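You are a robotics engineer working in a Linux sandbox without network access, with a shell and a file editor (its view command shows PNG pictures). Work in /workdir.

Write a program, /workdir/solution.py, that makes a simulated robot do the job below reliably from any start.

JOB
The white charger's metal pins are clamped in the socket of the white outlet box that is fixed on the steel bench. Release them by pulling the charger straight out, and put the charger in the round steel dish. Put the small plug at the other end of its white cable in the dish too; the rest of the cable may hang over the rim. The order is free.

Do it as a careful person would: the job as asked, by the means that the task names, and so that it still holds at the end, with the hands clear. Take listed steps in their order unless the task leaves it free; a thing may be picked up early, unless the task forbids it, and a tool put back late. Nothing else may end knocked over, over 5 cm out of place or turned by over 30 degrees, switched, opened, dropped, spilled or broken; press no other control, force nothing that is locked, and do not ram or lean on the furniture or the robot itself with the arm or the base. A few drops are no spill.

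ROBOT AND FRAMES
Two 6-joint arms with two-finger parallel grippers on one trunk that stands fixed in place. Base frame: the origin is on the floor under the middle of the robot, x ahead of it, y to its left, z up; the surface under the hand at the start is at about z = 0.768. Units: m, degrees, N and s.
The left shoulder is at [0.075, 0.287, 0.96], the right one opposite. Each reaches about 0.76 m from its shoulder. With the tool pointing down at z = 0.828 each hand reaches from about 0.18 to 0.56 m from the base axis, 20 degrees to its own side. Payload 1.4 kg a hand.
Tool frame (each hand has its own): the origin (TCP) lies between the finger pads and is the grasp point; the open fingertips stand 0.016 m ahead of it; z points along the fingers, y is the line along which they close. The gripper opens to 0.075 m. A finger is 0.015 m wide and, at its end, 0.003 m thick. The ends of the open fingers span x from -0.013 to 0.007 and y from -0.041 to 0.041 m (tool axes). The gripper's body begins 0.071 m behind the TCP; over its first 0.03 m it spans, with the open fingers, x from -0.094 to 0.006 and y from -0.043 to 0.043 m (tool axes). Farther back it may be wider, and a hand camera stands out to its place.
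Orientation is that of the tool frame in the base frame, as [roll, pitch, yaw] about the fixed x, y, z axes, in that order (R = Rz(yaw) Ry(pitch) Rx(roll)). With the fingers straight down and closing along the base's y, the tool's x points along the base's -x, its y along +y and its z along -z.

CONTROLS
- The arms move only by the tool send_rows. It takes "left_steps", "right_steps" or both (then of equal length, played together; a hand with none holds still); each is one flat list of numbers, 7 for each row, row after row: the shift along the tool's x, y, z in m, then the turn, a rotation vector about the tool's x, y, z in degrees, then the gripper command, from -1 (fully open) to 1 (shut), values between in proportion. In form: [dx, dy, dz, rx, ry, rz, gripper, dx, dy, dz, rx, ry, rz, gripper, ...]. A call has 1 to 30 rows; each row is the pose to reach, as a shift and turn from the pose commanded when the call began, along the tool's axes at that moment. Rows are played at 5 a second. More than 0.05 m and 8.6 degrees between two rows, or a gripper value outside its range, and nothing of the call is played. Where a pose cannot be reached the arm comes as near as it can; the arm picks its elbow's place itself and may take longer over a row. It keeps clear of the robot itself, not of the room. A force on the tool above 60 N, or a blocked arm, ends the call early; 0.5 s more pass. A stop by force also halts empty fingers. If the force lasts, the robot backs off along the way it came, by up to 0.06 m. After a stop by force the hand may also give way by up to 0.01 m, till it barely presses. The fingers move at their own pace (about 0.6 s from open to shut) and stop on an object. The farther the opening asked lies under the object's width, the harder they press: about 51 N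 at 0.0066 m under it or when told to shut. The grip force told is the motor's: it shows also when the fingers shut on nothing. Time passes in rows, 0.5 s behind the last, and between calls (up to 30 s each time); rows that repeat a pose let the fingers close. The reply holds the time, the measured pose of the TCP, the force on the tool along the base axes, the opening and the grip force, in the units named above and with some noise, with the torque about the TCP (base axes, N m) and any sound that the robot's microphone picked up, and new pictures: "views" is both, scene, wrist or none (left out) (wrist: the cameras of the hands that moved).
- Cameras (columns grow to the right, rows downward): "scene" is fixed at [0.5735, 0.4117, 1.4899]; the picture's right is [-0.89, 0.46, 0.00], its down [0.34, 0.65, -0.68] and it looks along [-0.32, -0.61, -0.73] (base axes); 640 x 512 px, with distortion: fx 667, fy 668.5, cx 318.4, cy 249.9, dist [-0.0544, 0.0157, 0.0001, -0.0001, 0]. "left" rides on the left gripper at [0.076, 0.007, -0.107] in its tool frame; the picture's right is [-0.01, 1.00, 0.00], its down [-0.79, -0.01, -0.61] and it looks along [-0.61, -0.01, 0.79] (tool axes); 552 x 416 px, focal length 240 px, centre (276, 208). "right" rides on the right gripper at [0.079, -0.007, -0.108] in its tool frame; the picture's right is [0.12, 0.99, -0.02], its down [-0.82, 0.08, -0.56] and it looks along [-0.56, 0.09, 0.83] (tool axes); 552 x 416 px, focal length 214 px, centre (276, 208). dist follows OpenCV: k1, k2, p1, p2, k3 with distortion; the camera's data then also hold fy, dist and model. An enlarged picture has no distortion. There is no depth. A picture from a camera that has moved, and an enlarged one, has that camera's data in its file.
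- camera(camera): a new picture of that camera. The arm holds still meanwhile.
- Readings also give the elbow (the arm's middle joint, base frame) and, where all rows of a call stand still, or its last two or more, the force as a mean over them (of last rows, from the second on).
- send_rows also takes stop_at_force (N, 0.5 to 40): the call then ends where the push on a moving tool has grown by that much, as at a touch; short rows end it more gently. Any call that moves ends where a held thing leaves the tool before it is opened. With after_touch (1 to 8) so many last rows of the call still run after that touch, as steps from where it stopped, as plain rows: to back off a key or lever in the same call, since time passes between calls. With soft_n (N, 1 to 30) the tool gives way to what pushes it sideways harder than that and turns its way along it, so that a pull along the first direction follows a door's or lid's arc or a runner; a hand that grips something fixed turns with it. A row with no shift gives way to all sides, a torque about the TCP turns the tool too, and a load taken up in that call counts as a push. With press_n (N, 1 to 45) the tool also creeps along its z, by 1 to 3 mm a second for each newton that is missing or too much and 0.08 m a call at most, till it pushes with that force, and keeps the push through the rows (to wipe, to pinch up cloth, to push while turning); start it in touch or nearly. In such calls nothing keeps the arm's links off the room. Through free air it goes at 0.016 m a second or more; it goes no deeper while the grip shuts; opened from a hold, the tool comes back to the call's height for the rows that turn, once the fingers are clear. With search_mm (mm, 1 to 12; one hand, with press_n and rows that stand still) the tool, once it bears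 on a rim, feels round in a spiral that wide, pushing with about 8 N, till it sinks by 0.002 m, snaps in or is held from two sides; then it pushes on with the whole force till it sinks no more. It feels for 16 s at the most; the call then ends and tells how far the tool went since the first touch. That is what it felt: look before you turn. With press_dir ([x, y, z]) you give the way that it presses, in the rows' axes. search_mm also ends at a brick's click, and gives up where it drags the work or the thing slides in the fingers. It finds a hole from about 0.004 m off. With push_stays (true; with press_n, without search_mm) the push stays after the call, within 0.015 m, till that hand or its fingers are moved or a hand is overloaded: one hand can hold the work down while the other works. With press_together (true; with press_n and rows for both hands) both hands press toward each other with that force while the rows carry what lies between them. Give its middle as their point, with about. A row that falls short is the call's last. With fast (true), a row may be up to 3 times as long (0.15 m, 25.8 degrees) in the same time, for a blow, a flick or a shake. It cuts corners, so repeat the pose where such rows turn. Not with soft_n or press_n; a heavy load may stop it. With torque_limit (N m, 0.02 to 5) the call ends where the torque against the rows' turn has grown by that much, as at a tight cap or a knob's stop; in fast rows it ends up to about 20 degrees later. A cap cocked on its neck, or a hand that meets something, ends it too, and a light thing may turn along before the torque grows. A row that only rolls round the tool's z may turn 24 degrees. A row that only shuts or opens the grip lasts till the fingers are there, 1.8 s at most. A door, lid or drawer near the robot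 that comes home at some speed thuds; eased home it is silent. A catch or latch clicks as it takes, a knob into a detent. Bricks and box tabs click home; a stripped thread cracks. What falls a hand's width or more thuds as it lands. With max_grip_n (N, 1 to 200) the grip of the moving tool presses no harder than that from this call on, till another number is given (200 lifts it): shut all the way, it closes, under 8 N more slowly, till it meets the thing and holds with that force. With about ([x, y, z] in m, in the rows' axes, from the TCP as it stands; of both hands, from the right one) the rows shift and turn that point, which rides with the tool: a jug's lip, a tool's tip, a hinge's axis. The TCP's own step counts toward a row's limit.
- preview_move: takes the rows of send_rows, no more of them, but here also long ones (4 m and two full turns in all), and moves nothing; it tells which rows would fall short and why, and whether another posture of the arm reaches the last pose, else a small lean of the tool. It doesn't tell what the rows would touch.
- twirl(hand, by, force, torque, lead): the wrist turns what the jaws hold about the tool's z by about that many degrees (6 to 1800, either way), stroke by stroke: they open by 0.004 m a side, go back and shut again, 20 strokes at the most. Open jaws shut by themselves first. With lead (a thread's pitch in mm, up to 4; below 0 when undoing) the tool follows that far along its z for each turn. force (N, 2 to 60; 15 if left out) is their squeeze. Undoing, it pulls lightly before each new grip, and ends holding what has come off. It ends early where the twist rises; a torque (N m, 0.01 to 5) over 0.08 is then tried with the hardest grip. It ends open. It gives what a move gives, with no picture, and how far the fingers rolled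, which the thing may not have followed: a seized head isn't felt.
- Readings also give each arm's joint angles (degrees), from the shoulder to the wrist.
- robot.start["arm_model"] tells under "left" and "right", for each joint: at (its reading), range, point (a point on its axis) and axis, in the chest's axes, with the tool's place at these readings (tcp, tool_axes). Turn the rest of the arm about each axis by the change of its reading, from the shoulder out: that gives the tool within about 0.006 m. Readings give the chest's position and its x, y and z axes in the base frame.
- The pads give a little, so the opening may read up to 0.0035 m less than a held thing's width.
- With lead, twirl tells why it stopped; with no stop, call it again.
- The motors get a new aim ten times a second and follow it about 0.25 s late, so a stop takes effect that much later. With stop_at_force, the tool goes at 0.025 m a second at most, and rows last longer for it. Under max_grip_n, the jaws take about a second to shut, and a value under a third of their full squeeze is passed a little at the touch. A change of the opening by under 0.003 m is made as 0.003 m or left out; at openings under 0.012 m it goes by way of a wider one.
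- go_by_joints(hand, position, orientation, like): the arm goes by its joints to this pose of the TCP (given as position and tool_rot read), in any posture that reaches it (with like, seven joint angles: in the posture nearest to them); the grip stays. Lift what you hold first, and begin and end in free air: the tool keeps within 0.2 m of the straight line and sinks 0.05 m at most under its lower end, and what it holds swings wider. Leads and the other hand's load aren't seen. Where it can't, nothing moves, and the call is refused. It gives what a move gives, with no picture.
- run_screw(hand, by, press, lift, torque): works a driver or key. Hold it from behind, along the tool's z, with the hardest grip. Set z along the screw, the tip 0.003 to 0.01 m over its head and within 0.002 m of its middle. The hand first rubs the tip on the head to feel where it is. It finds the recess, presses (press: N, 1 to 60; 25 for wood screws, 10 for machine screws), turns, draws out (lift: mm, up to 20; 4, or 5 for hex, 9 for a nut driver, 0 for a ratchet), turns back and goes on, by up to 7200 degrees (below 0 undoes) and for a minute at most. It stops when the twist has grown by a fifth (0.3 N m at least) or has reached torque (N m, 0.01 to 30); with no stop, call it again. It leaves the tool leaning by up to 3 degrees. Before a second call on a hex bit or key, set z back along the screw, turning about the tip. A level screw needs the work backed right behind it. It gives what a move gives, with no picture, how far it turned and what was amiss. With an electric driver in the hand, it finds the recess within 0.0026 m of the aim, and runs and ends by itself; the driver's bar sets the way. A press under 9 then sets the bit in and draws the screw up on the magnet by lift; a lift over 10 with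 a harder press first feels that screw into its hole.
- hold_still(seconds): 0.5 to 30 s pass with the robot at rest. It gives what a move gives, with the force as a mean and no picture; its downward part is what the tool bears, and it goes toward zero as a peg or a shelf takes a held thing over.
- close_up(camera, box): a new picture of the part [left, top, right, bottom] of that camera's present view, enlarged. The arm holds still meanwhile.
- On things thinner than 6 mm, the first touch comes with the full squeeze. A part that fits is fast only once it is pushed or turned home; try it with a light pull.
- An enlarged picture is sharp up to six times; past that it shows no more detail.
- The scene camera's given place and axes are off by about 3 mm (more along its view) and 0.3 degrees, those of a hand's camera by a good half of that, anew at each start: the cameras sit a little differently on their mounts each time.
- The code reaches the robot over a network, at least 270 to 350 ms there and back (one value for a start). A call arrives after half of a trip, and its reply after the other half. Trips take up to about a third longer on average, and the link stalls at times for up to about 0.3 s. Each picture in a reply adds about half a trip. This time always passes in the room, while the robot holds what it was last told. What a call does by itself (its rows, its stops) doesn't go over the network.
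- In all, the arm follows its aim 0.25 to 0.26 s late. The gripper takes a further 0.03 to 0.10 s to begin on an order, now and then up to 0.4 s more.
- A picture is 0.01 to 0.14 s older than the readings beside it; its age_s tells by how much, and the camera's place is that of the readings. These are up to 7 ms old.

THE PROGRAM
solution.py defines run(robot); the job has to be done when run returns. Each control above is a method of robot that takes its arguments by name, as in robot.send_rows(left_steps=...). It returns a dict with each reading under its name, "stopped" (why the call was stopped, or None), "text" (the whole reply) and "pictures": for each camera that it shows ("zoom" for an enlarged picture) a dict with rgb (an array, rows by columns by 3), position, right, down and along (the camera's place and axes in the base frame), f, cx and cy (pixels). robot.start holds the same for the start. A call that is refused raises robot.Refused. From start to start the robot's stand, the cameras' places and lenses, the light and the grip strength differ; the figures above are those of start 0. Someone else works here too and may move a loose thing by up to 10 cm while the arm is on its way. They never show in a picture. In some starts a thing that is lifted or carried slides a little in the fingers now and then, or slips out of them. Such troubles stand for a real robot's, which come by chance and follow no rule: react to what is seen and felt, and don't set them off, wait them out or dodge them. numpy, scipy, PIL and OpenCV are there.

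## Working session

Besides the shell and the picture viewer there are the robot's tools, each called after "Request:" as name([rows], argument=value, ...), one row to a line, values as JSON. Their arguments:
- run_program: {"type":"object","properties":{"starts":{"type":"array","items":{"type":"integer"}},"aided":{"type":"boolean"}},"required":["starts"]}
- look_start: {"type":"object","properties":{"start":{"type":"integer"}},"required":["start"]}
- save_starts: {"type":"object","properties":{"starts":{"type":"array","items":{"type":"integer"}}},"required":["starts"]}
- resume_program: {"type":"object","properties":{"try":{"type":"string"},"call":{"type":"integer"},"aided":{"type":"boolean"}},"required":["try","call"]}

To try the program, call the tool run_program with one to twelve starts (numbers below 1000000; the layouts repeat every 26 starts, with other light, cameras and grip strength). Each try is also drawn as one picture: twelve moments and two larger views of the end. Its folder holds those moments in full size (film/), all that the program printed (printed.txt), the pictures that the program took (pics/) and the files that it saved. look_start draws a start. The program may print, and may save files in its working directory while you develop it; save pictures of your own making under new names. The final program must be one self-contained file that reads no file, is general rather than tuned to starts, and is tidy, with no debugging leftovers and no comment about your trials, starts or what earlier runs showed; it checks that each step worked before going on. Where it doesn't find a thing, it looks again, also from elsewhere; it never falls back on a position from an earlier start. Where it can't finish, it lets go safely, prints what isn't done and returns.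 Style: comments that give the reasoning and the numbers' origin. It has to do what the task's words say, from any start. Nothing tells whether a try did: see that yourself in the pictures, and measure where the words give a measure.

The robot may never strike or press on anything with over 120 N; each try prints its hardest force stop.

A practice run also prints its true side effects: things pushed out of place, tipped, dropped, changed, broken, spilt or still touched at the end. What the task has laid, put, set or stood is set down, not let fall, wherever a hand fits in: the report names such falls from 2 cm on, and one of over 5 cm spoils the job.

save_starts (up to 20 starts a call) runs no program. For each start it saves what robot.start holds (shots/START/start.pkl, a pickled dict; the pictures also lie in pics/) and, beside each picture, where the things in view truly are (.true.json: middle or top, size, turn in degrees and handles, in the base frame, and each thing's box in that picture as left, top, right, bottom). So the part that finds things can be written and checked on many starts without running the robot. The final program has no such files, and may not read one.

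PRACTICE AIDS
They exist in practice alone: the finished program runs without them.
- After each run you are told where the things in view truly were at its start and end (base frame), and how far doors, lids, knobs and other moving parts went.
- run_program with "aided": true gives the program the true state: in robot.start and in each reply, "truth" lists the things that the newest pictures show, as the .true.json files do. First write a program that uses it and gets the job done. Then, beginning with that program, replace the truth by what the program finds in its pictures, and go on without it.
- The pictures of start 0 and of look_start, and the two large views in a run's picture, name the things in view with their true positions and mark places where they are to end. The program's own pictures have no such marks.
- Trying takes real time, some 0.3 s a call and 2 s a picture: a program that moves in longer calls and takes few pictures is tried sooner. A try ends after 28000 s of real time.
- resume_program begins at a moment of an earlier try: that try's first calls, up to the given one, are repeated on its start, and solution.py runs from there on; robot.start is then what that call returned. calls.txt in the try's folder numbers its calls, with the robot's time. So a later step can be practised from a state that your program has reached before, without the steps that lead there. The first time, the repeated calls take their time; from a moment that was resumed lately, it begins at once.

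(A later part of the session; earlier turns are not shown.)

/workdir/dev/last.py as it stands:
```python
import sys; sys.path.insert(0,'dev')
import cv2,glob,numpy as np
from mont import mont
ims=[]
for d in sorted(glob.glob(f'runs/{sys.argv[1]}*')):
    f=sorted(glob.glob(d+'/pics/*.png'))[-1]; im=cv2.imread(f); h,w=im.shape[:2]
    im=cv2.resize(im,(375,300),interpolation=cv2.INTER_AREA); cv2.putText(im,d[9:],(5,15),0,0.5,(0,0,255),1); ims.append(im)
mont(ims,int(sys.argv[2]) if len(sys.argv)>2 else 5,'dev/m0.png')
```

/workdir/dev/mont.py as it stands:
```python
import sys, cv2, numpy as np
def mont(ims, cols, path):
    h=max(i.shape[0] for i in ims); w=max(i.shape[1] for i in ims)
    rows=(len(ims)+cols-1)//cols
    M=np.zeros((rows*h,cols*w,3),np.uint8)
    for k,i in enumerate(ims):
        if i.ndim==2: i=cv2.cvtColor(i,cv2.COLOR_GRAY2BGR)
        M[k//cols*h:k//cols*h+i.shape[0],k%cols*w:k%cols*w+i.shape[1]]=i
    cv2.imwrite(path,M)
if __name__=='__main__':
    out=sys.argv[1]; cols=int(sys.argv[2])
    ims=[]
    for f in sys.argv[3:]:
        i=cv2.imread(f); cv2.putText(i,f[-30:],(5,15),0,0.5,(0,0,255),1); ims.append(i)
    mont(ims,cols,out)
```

Request:
run_program(starts=[5030,5031,5032,5033,5034,5035,5036,5037,5038,5039,5040,5041])

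```text
start 5030: the program ran to its end; ended at 184 s after 92 calls; force stops 0; side effects: none; picture: runs/045_start5030/film.png
truly, at the start (base frame, m): white charger middle [0.35, -0.023, 0.818], turned 135.0 degrees; steel parts dish middle [0.477, -0.186, 0.788], turned 135.0 degrees; charging plug middle [0.476, -0.076, 0.769], turned -112.0 degrees; white charging lead middle [0.451, 0.085, 0.772]; small dust brush middle [0.669, -0.1, 0.77], turned -74.0 degrees
truly, at the end (base frame, m): white charger middle [0.489, -0.187, 0.794], turned -153.0 degrees; steel parts dish middle [0.478, -0.185, 0.788], turned 135.0 degrees; charging plug middle [0.469, -0.224, 0.785], turned -140.0 degrees; screen cleaner bottle middle [0.567, -0.67, 0.821], turned 151.0 degrees
truly, parts that move: spray button slides from 0 (shut) to 5 (open) mm: -0 at the start, -0 to -0 on the way, -0 at the end

start 5031: the program ran to its end; ended at 180 s after 89 calls; force stops 0; side effects: none; picture: runs/045_start5031/film.png
truly, at the start (base frame, m): white charger middle [0.549, 0.3, 0.828], turned 92.0 degrees; steel parts dish middle [0.531, 0.094, 0.797], turned 92.0 degrees; charging plug middle [0.647, 0.162, 0.779], turned 175.0 degrees; spray button middle [0.272, -0.233, 0.899], slid to -0.0 (shut 0.0, open 0.005); screen cleaner bottle middle [0.272, -0.233, 0.831], turned 85.0 degrees; magnifying glass middle [0.596, -0.188, 0.785], turned -127.0 degrees; blue phone back cover middle [0.744, -0.316, 0.779], turned 117.0 degrees; broken orange pick middle [0.738, -0.183, 0.776], turned 2.0 degrees; microfibre cloth middle [0.645, -0.612, 0.778], its own corners [[0.815, -0.776, 0.779], [0.808, -0.453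, 0.78], [0.485, -0.454, 0.779], [0.492, -0.777, 0.781]], 100% lying open; new phone battery middle [0.774, -0.156, 0.777], turned 63.0 degrees; blue opening pick middle [0.741, -0.071, 0.776], turned 91.0 degrees
truly, at the end (base frame, m): white charger middle [0.541, 0.079, 0.804], turned 151.0 degrees; steel parts dish middle [0.531, 0.094, 0.797], turned 92.0 degrees; charging plug middle [0.497, 0.078, 0.796], turned 149.0 degrees; spray button middle [0.272, -0.233, 0.899], slid to -0.0 (shut 0.0, open 0.005); screen cleaner bottle middle [0.272, -0.233, 0.831], turned 85.0 degrees
truly, parts that move: spray button slides from 0 (shut) to 5 (open) mm: -0 at the start, -0 to -0 on the way, -0 at the end

start 5032: the program ran to its end; ended at 256 s after 128 calls; force stops 0; side effects: none; picture: runs/045_start5032/film.png
truly, at the start (base frame, m): white charger middle [0.41, -0.114, 0.827], turned -140.0 degrees; steel parts dish middle [0.581, 0.001, 0.796], turned -140.0 degrees; charging plug middle [0.44, 0.073, 0.779], turned -2.0 degrees; white charging lead middle [0.317, 0.006, 0.781]; black pry stick middle [0.41, 0.26, 0.778], turned -153.0 degrees; small dust brush middle [0.499, 0.13, 0.779], turned 86.0 degrees; blue opening pick middle [0.495, 0.247, 0.776], turned -122.0 degrees; green phone middle [0.427, 0.435, 0.782], turned 128.0 degrees
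truly, at the end (base frame, m): white charger middle [0.566, -0.009, 0.805], turned -130.0 degrees; steel parts dish middle [0.581, 0.001, 0.796], turned -139.0 degrees; charging plug middle [0.607, 0.019, 0.794], turned -12.0 degrees; green phone middle [0.427, 0.435, 0.782], turned 128.0 degrees; table mat middle [0.376, 0.544, 0.776], turned -140.0 degrees; black pry stick middle [0.41, 0.26, 0.778], turned -153.0 degrees; white sim card middle [0.547, 0.367, 0.776], turned -74.0 degrees; blue opening pick middle [0.495, 0.247, 0.776], turned -122.0 degrees; yellow sim card middle [0.577, 0.372, 0.776], turned -155.0 degrees; black glasses middle [0.562, 0.624, 0.796], turned -96.0 degrees; black glasses left arm middle [0.566, 0.619, 0.784], turned to -0.0 degrees (shut 0.0, open 84.0); new phone battery middle [0.612, 0.352, 0.778], turned -104.0 degrees; small dust brush middle [0.499, 0.13, 0.779], turned 86.0 degrees; black glasses right arm middle [0.568, 0.628, 0.782], turned to -0.0 degrees (shut 0.0, open 84.0)
truly, parts that move: black glasses left arm turns from 0 (shut) to 84 (open) degrees: -0 at the start, -0 to -0 on the way, -0 at the end; black glasses right arm turns from 0 (shut) to 84 (open) degrees: -0 at the start, -0 to -0 on the way, -0 at the end

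start 5033: the program ran to its end; ended at 247 s after 130 calls; force stops 0; side effects: none; picture: runs/045_start5033/film.png
truly, at the start (base frame, m): white charger middle [0.468, -0.038, 0.812], turned -130.0 degrees; steel parts dish middle [0.618, 0.104, 0.78], turned -130.0 degrees; charging plug middle [0.458, 0.162, 0.764], turned -63.0 degrees; white charging lead middle [0.35, 0.069, 0.766]; small dust brush middle [0.526, 0.266, 0.764], turned 88.0 degrees; black pry stick middle [0.481, 0.365, 0.763], turned -131.0 degrees; blue opening pick middle [0.561, 0.335, 0.761], turned -73.0 degrees; yellow sim card middle [0.551, 0.374, 0.761], turned 171.0 degrees; green phone middle [0.392, 0.505, 0.767], turned 138.0 degrees
truly, at the end (base frame, m): white charger middle [0.617, 0.117, 0.788], turned -90.0 degrees; steel parts dish middle [0.617, 0.104, 0.78], turned -130.0 degrees; charging plug middle [0.642, 0.078, 0.778], turned -100.0 degrees; screwdriver swivel cap middle [0.16, 0.534, 0.767], turned to -0.0 degrees (shut 0.0, open 360.0); precision screwdriver middle [0.159, 0.589, 0.767], turned 1.0 degrees; green phone middle [0.392, 0.505, 0.767], turned 138.0 degrees; table mat middle [0.324, 0.604, 0.761], turned -130.0 degrees; rear frame middle [0.227, 0.64, 0.769], turned -133.0 degrees; opened phone middle [0.227, 0.64, 0.766], turned -133.0 degrees; black pry stick middle [0.481, 0.365, 0.763], turned -131.0 degrees; yellow sim card middle [0.551, 0.374, 0.761], turned 171.0 degrees; small dust brush middle [0.526, 0.266, 0.764], turned 88.0 degrees; blue opening pick middle [0.561, 0.335, 0.761], turned -73.0 degrees; new phone battery middle [0.588, 0.512, 0.762], turned -134.0 degrees; black glasses middle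 [0.493, 0.714, 0.781], turned -86.0 degrees; white sim card middle [0.614, 0.42, 0.761], turned -154.0 degrees
truly, parts that move: screwdriver swivel cap turns from 0 (shut) to 360 (open) degrees: -0 at the start, -0 to -0 on the way, -0 at the end; spray button slides from 0 (shut) to 5 (open) mm: -0 at the start, -0 to -0 on the way, -0 at the end

start 5034: the program ran to its end; ended at 255 s after 130 calls; force stops 0; side effects: none; picture: runs/045_start5034/film.png
truly, at the start (base frame, m): 
truly, at the end (base frame, m):

start 5035: the program ran to its end; ended at 187 s after 91 calls; force stops 0; side effects: none; picture: runs/045_start5035/film.png
truly, at the start (base frame, m): white charger middle [0.373, -0.049, 0.82], turned 129.0 degrees; steel parts dish middle [0.482, -0.224, 0.789], turned 129.0 degrees; charging plug middle [0.498, -0.121, 0.771], turned -172.0 degrees; white charging lead middle [0.517, 0.022, 0.774]; small dust brush middle [0.63, -0.096, 0.772], turned -89.0 degrees
truly, at the end (base frame, m): white charger middle [0.481, -0.231, 0.795], turned -162.0 degrees; steel parts dish middle [0.482, -0.224, 0.789], turned 129.0 degrees; charging plug middle [0.447, -0.252, 0.788], turned 173.0 degrees; screen cleaner bottle middle [0.599, -0.615, 0.823], turned 91.0 degrees

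start 5036: the program ran to its end; ended at 262 s after 133 calls; force stops 0; side effects: none; picture: runs/045_start5036/film.png
truly, at the start (base frame, m): white charger middle [0.412, -0.021, 0.824], turned -130.0 degrees; steel parts dish middle [0.561, 0.122, 0.792], turned -130.0 degrees; charging plug middle [0.438, 0.169, 0.775], turned -29.0 degrees; white charging lead middle [0.313, 0.09, 0.778]; small dust brush middle [0.418, 0.249, 0.776], turned 25.0 degrees; black pry stick middle [0.399, 0.334, 0.775], turned -131.0 degrees; blue opening pick middle [0.515, 0.339, 0.772], turned -57.0 degrees; yellow sim card middle [0.497, 0.428, 0.772], turned 166.0 degrees; green phone middle [0.333, 0.522, 0.779], turned 138.0 degrees
truly, at the end (base frame, m): white charger middle [0.576, 0.105, 0.798], turned -93.0 degrees; steel parts dish middle [0.562, 0.121, 0.792], turned -130.0 degrees; charging plug middle [0.583, 0.157, 0.791], turned -62.0 degrees; green phone middle [0.333, 0.522, 0.779], turned 138.0 degrees; black pry stick middle [0.399, 0.334, 0.775], turned -131.0 degrees; table mat middle [0.264, 0.62, 0.773], turned -130.0 degrees; rear frame middle [0.168, 0.655, 0.78], turned -133.0 degrees; opened phone middle [0.168, 0.655, 0.777], turned -133.0 degrees; small dust brush middle [0.418, 0.249, 0.776], turned 25.0 degrees; yellow sim card middle [0.497, 0.428, 0.772], turned 166.0 degrees; white sim card middle [0.496, 0.527, 0.772], turned -69.0 degrees; blue opening pick middle [0.515, 0.339, 0.772], turned -57.0 degrees; new phone battery middle [0.565, 0.478, 0.773], turned -173.0 degrees; white charging lead middle [0.421, 0.132, 0.788]; black glasses middle [0.433, 0.732, 0.793], turned -86.0 degrees; broken orange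 pick middle [0.59, 0.407, 0.772], turned 132.0 degrees
truly, parts that move: spray button slides from 0 (shut) to 5 (open) mm: -0 at the start, -0 to -0 on the way, -0 at the end

start 5037: the program ran to its end; ended at 166 s after 85 calls; force stops 0; side effects: none; picture: runs/045_start5037/film.png
truly, at the start (base frame, m): white charger middle [0.313, -0.011, 0.813], turned 134.0 degrees; steel parts dish middle [0.44, -0.174, 0.783], turned 134.0 degrees; charging plug middle [0.488, -0.017, 0.764], turned -133.0 degrees; white charging lead middle [0.43, 0.082, 0.767]; black pry stick middle [0.647, 0.011, 0.764], turned 151.0 degrees; small dust brush middle [0.638, -0.056, 0.765], turned -33.0 degrees; blue opening pick middle [0.663, -0.154, 0.761], turned 177.0 degrees
truly, at the end (base frame, m): white charger middle [0.457, -0.184, 0.79], turned -180.0 degrees; steel parts dish middle [0.44, -0.174, 0.783], turned 134.0 degrees; charging plug middle [0.42, -0.201, 0.783], turned -174.0 degrees; spray button middle [0.549, -0.535, 0.884], slid to -0.0 (shut 0.0, open 0.005); screen cleaner bottle middle [0.549, -0.535, 0.816], turned -172.0 degrees
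truly, parts that move: spray button slides from 0 (shut) to 5 (open) mm: -0 at the start, -0 to -0 on the way, -0 at the end

start 5038: the program ran to its end; ended at 192 s after 95 calls; force stops 0; side effects: none; picture: runs/045_start5038/film.png
truly, at the start (base frame, m): white charger middle [0.343, -0.009, 0.812], turned 139.0 degrees; steel parts dish middle [0.481, -0.162, 0.782], turned 139.0 degrees; charging plug middle [0.493, -0.029, 0.763], turned -133.0 degrees; white charging lead middle [0.43, 0.092, 0.765]; small dust brush middle [0.628, -0.026, 0.764], turned -7.0 degrees
truly, at the end (base frame, m): white charger middle [0.496, -0.166, 0.789], turned -169.0 degrees; steel parts dish middle [0.481, -0.162, 0.782], turned 139.0 degrees; charging plug middle [0.466, -0.192, 0.781], turned -164.0 degrees; spray button middle [0.586, -0.563, 0.883], slid to -0.0 (shut 0.0, open 0.005); screen cleaner bottle middle [0.586, -0.563, 0.815], turned 82.0 degrees
truly, parts that move: spray button slides from 0 (shut) to 5 (open) mm: -0 at the start, -0 to -0 on the way, -0 at the end

start 5039: the program ran to its end; ended at 243 s after 126 calls; force stops 0; side effects: none; picture: runs/045_start5039/film.png
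truly, at the start (base frame, m): 
truly, at the end (base frame, m):

start 5040: the program ran to its end; ended at 196 s after 99 calls; force stops 0; side effects: none; picture: runs/045_start5040/film.png
truly, at the start (base frame, m): white charger middle [0.417, -0.132, 0.813], turned -141.0 degrees; steel parts dish middle [0.591, -0.022, 0.781], turned -141.0 degrees; charging plug middle [0.431, -0.051, 0.765], turned -1.0 degrees; white charging lead middle [0.367, -0.025, 0.767]; black pry stick middle [0.457, 0.199, 0.764], turned -124.0 degrees; small dust brush middle [0.496, 0.134, 0.765], turned 61.0 degrees; green phone middle [0.447, 0.416, 0.768], turned 127.0 degrees; yellow sim card middle [0.584, 0.287, 0.762], turned 175.0 degrees; blue opening pick middle [0.612, 0.233, 0.762], turned -131.0 degrees
truly, at the end (base frame, m): white charger middle [0.594, -0.053, 0.789], turned -132.0 degrees; steel parts dish middle [0.591, -0.025, 0.781], turned -142.0 degrees; charging plug middle [0.599, 0.01, 0.777], turned 2.0 degrees; screwdriver swivel cap middle [0.225, 0.489, 0.767], turned to 0.0 degrees (shut 0.0, open 360.0); precision screwdriver middle [0.234, 0.542, 0.767], turned -10.0 degrees; rear frame middle [0.311, 0.579, 0.77], turned -144.0 degrees; opened phone middle [0.311, 0.579, 0.767], turned -144.0 degrees; table mat middle [0.399, 0.526, 0.762], turned -141.0 degrees; green phone middle [0.447, 0.416, 0.768], turned 127.0 degrees; black pry stick middle [0.457, 0.199, 0.764], turned -124.0 degrees; white sim card middle [0.584, 0.352, 0.762], turned -151.0 degrees; yellow sim card middle [0.584, 0.287, 0.762], turned 175.0 degrees
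truly, parts that move: screwdriver swivel cap turns from 0 (shut) to 360 (open) degrees: 0 at the start, 0 to 0 on the way, 0 at the end; spray button slides from 0 (shut) to 5 (open) mm: -0 at the start, -0 to -0 on the way, -0 at the end

start 5041: the program ran to its end; ended at 171 s after 86 calls; force stops 0; side effects: none; picture: runs/045_start5041/film.png
truly, at the start (base frame, m): white charger middle [0.37, 0.031, 0.816], turned 142.0 degrees; steel parts dish middle [0.517, -0.115, 0.786], turned 142.0 degrees; charging plug middle [0.522, -0.002, 0.768], turned -119.0 degrees; white charging lead middle [0.467, 0.155, 0.771]
truly, at the end (base frame, m): white charger middle [0.533, -0.114, 0.794], turned -159.0 degrees; steel parts dish middle [0.517, -0.115, 0.786], turned 142.0 degrees; charging plug middle [0.502, -0.142, 0.787], turned -149.0 degrees
truly, parts that move: spray button slides from 0 (shut) to 5 (open) mm: -0 at the start, -0 to -0 on the way, -0 at the end
```

Request:
run_program(starts=[5042,5043])

```text
start 5042: the program ran to its end; ended at 191 s after 93 calls; force stops 0; side effects: none; picture: runs/046_start5042/film.png
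truly, at the start (base frame, m): white charger middle [0.345, 0.03, 0.816], turned 140.0 degrees; steel parts dish middle [0.488, -0.119, 0.783], turned 140.0 degrees; charging plug middle [0.509, 0.049, 0.767], turned -148.0 degrees; white charging lead middle [0.449, 0.155, 0.77]; small dust brush middle [0.588, 0.012, 0.768], turned -104.0 degrees
truly, at the end (base frame, m): white charger middle [0.504, -0.128, 0.79], turned -169.0 degrees; steel parts dish middle [0.488, -0.119, 0.783], turned 140.0 degrees; charging plug middle [0.465, -0.142, 0.783], turned -179.0 degrees; spray button middle [0.607, -0.476, 0.887], slid to -0.0 (shut 0.0, open 0.005); screen cleaner bottle middle [0.607, -0.476, 0.819], turned 108.0 degrees
truly, parts that move: spray button slides from 0 (shut) to 5 (open) mm: -0 at the start, -0 to -0 on the way, -0 at the end

start 5043: the program ran to its end; ended at 174 s after 91 calls; force stops 0; side effects: none; picture: runs/046_start5043/film.png
truly, at the start (base frame, m): white charger middle [0.333, 0.036, 0.82], turned 140.0 degrees; steel parts dish middle [0.474, -0.114, 0.788], turned 140.0 degrees; charging plug middle [0.482, -0.014, 0.772], turned -128.0 degrees; white charging lead middle [0.421, 0.148, 0.774]; small dust brush middle [0.63, -0.004, 0.772], turned -14.0 degrees; black pry stick middle [0.652, 0.045, 0.772], turned 169.0 degrees
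truly, at the end (base frame, m): white charger middle [0.457, -0.125, 0.795], turned 180.0 degrees; steel parts dish middle [0.474, -0.114, 0.788], turned 140.0 degrees; charging plug middle [0.5, -0.117, 0.789], turned -159.0 degrees; screen cleaner bottle middle [0.601, -0.504, 0.823], turned 141.0 degrees
truly, parts that move: spray button slides from 0 (shut) to 5 (open) mm: -0 at the start, -0 to -0 on the way, -0 at the end
```

```bash
cd /workdir && python3 dev/last.py 045 4; cat runs/04[456]_start*/printed.txt | wc -c; md5sum solution.py dev/sol_044.py runs/046_start5043/solution.py; awk 'length>120' solution.py | wc -l; grep -nE "open\(|pickle|truth|imwrite|imread|^import|^from" solution.py
```

```text
0
9d44af02ffbc27da54aa120443b4bab5  solution.py
9d44af02ffbc27da54aa120443b4bab5  dev/sol_044.py
9d44af02ffbc27da54aa120443b4bab5  runs/046_start5043/solution.py
0
11:from contextlib import suppress
12:from dataclasses import dataclass, replace
14:import cv2
15:import numpy as np
16:from scipy.spatial.transform import Rotation
```

View /workdir/dev/m0.png

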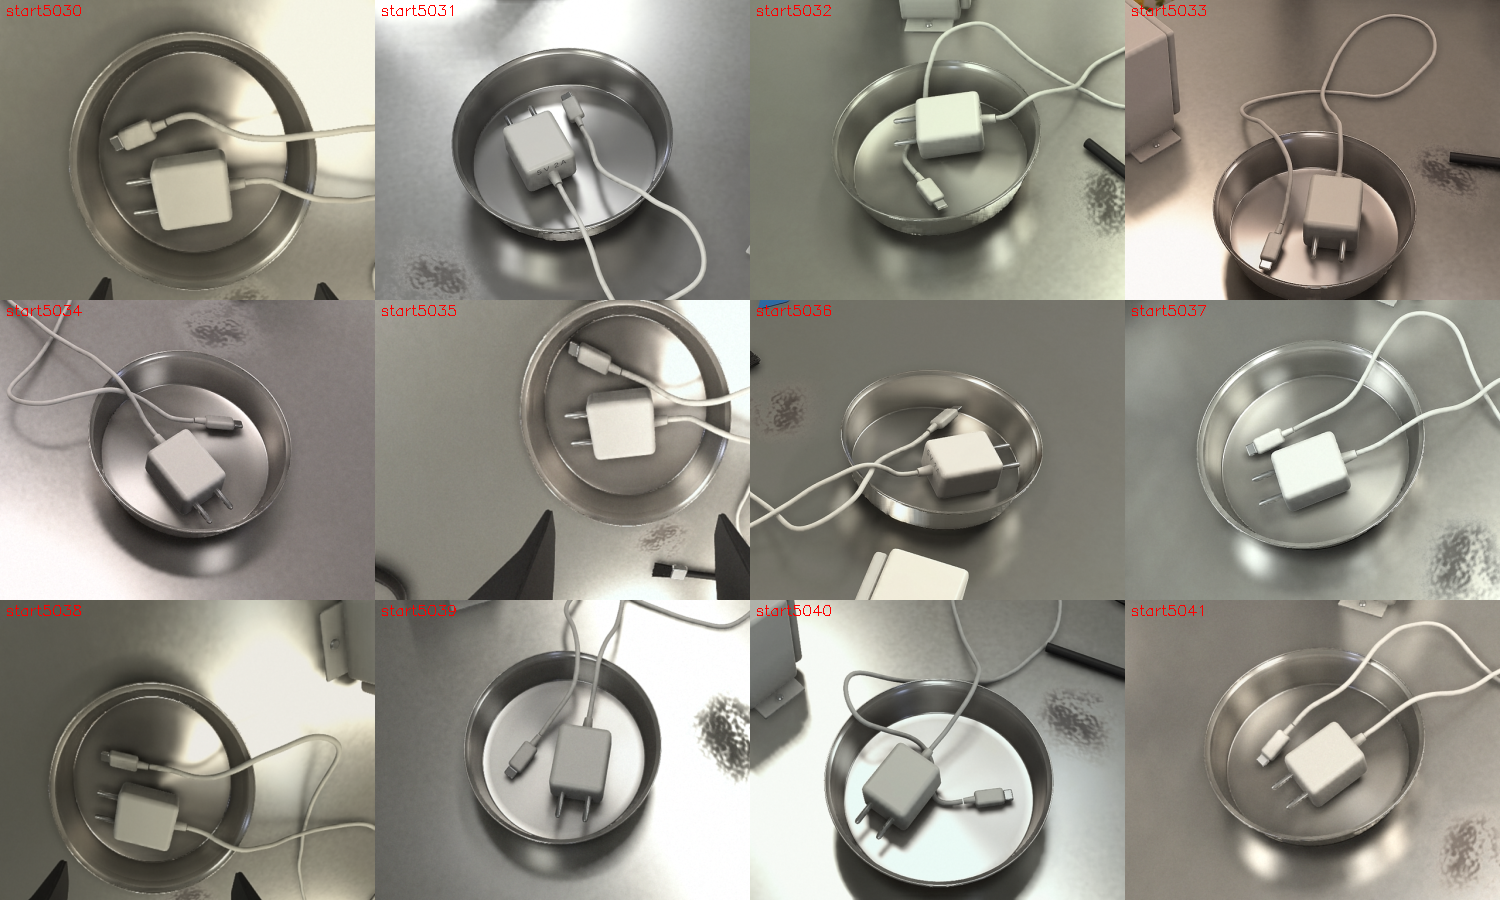

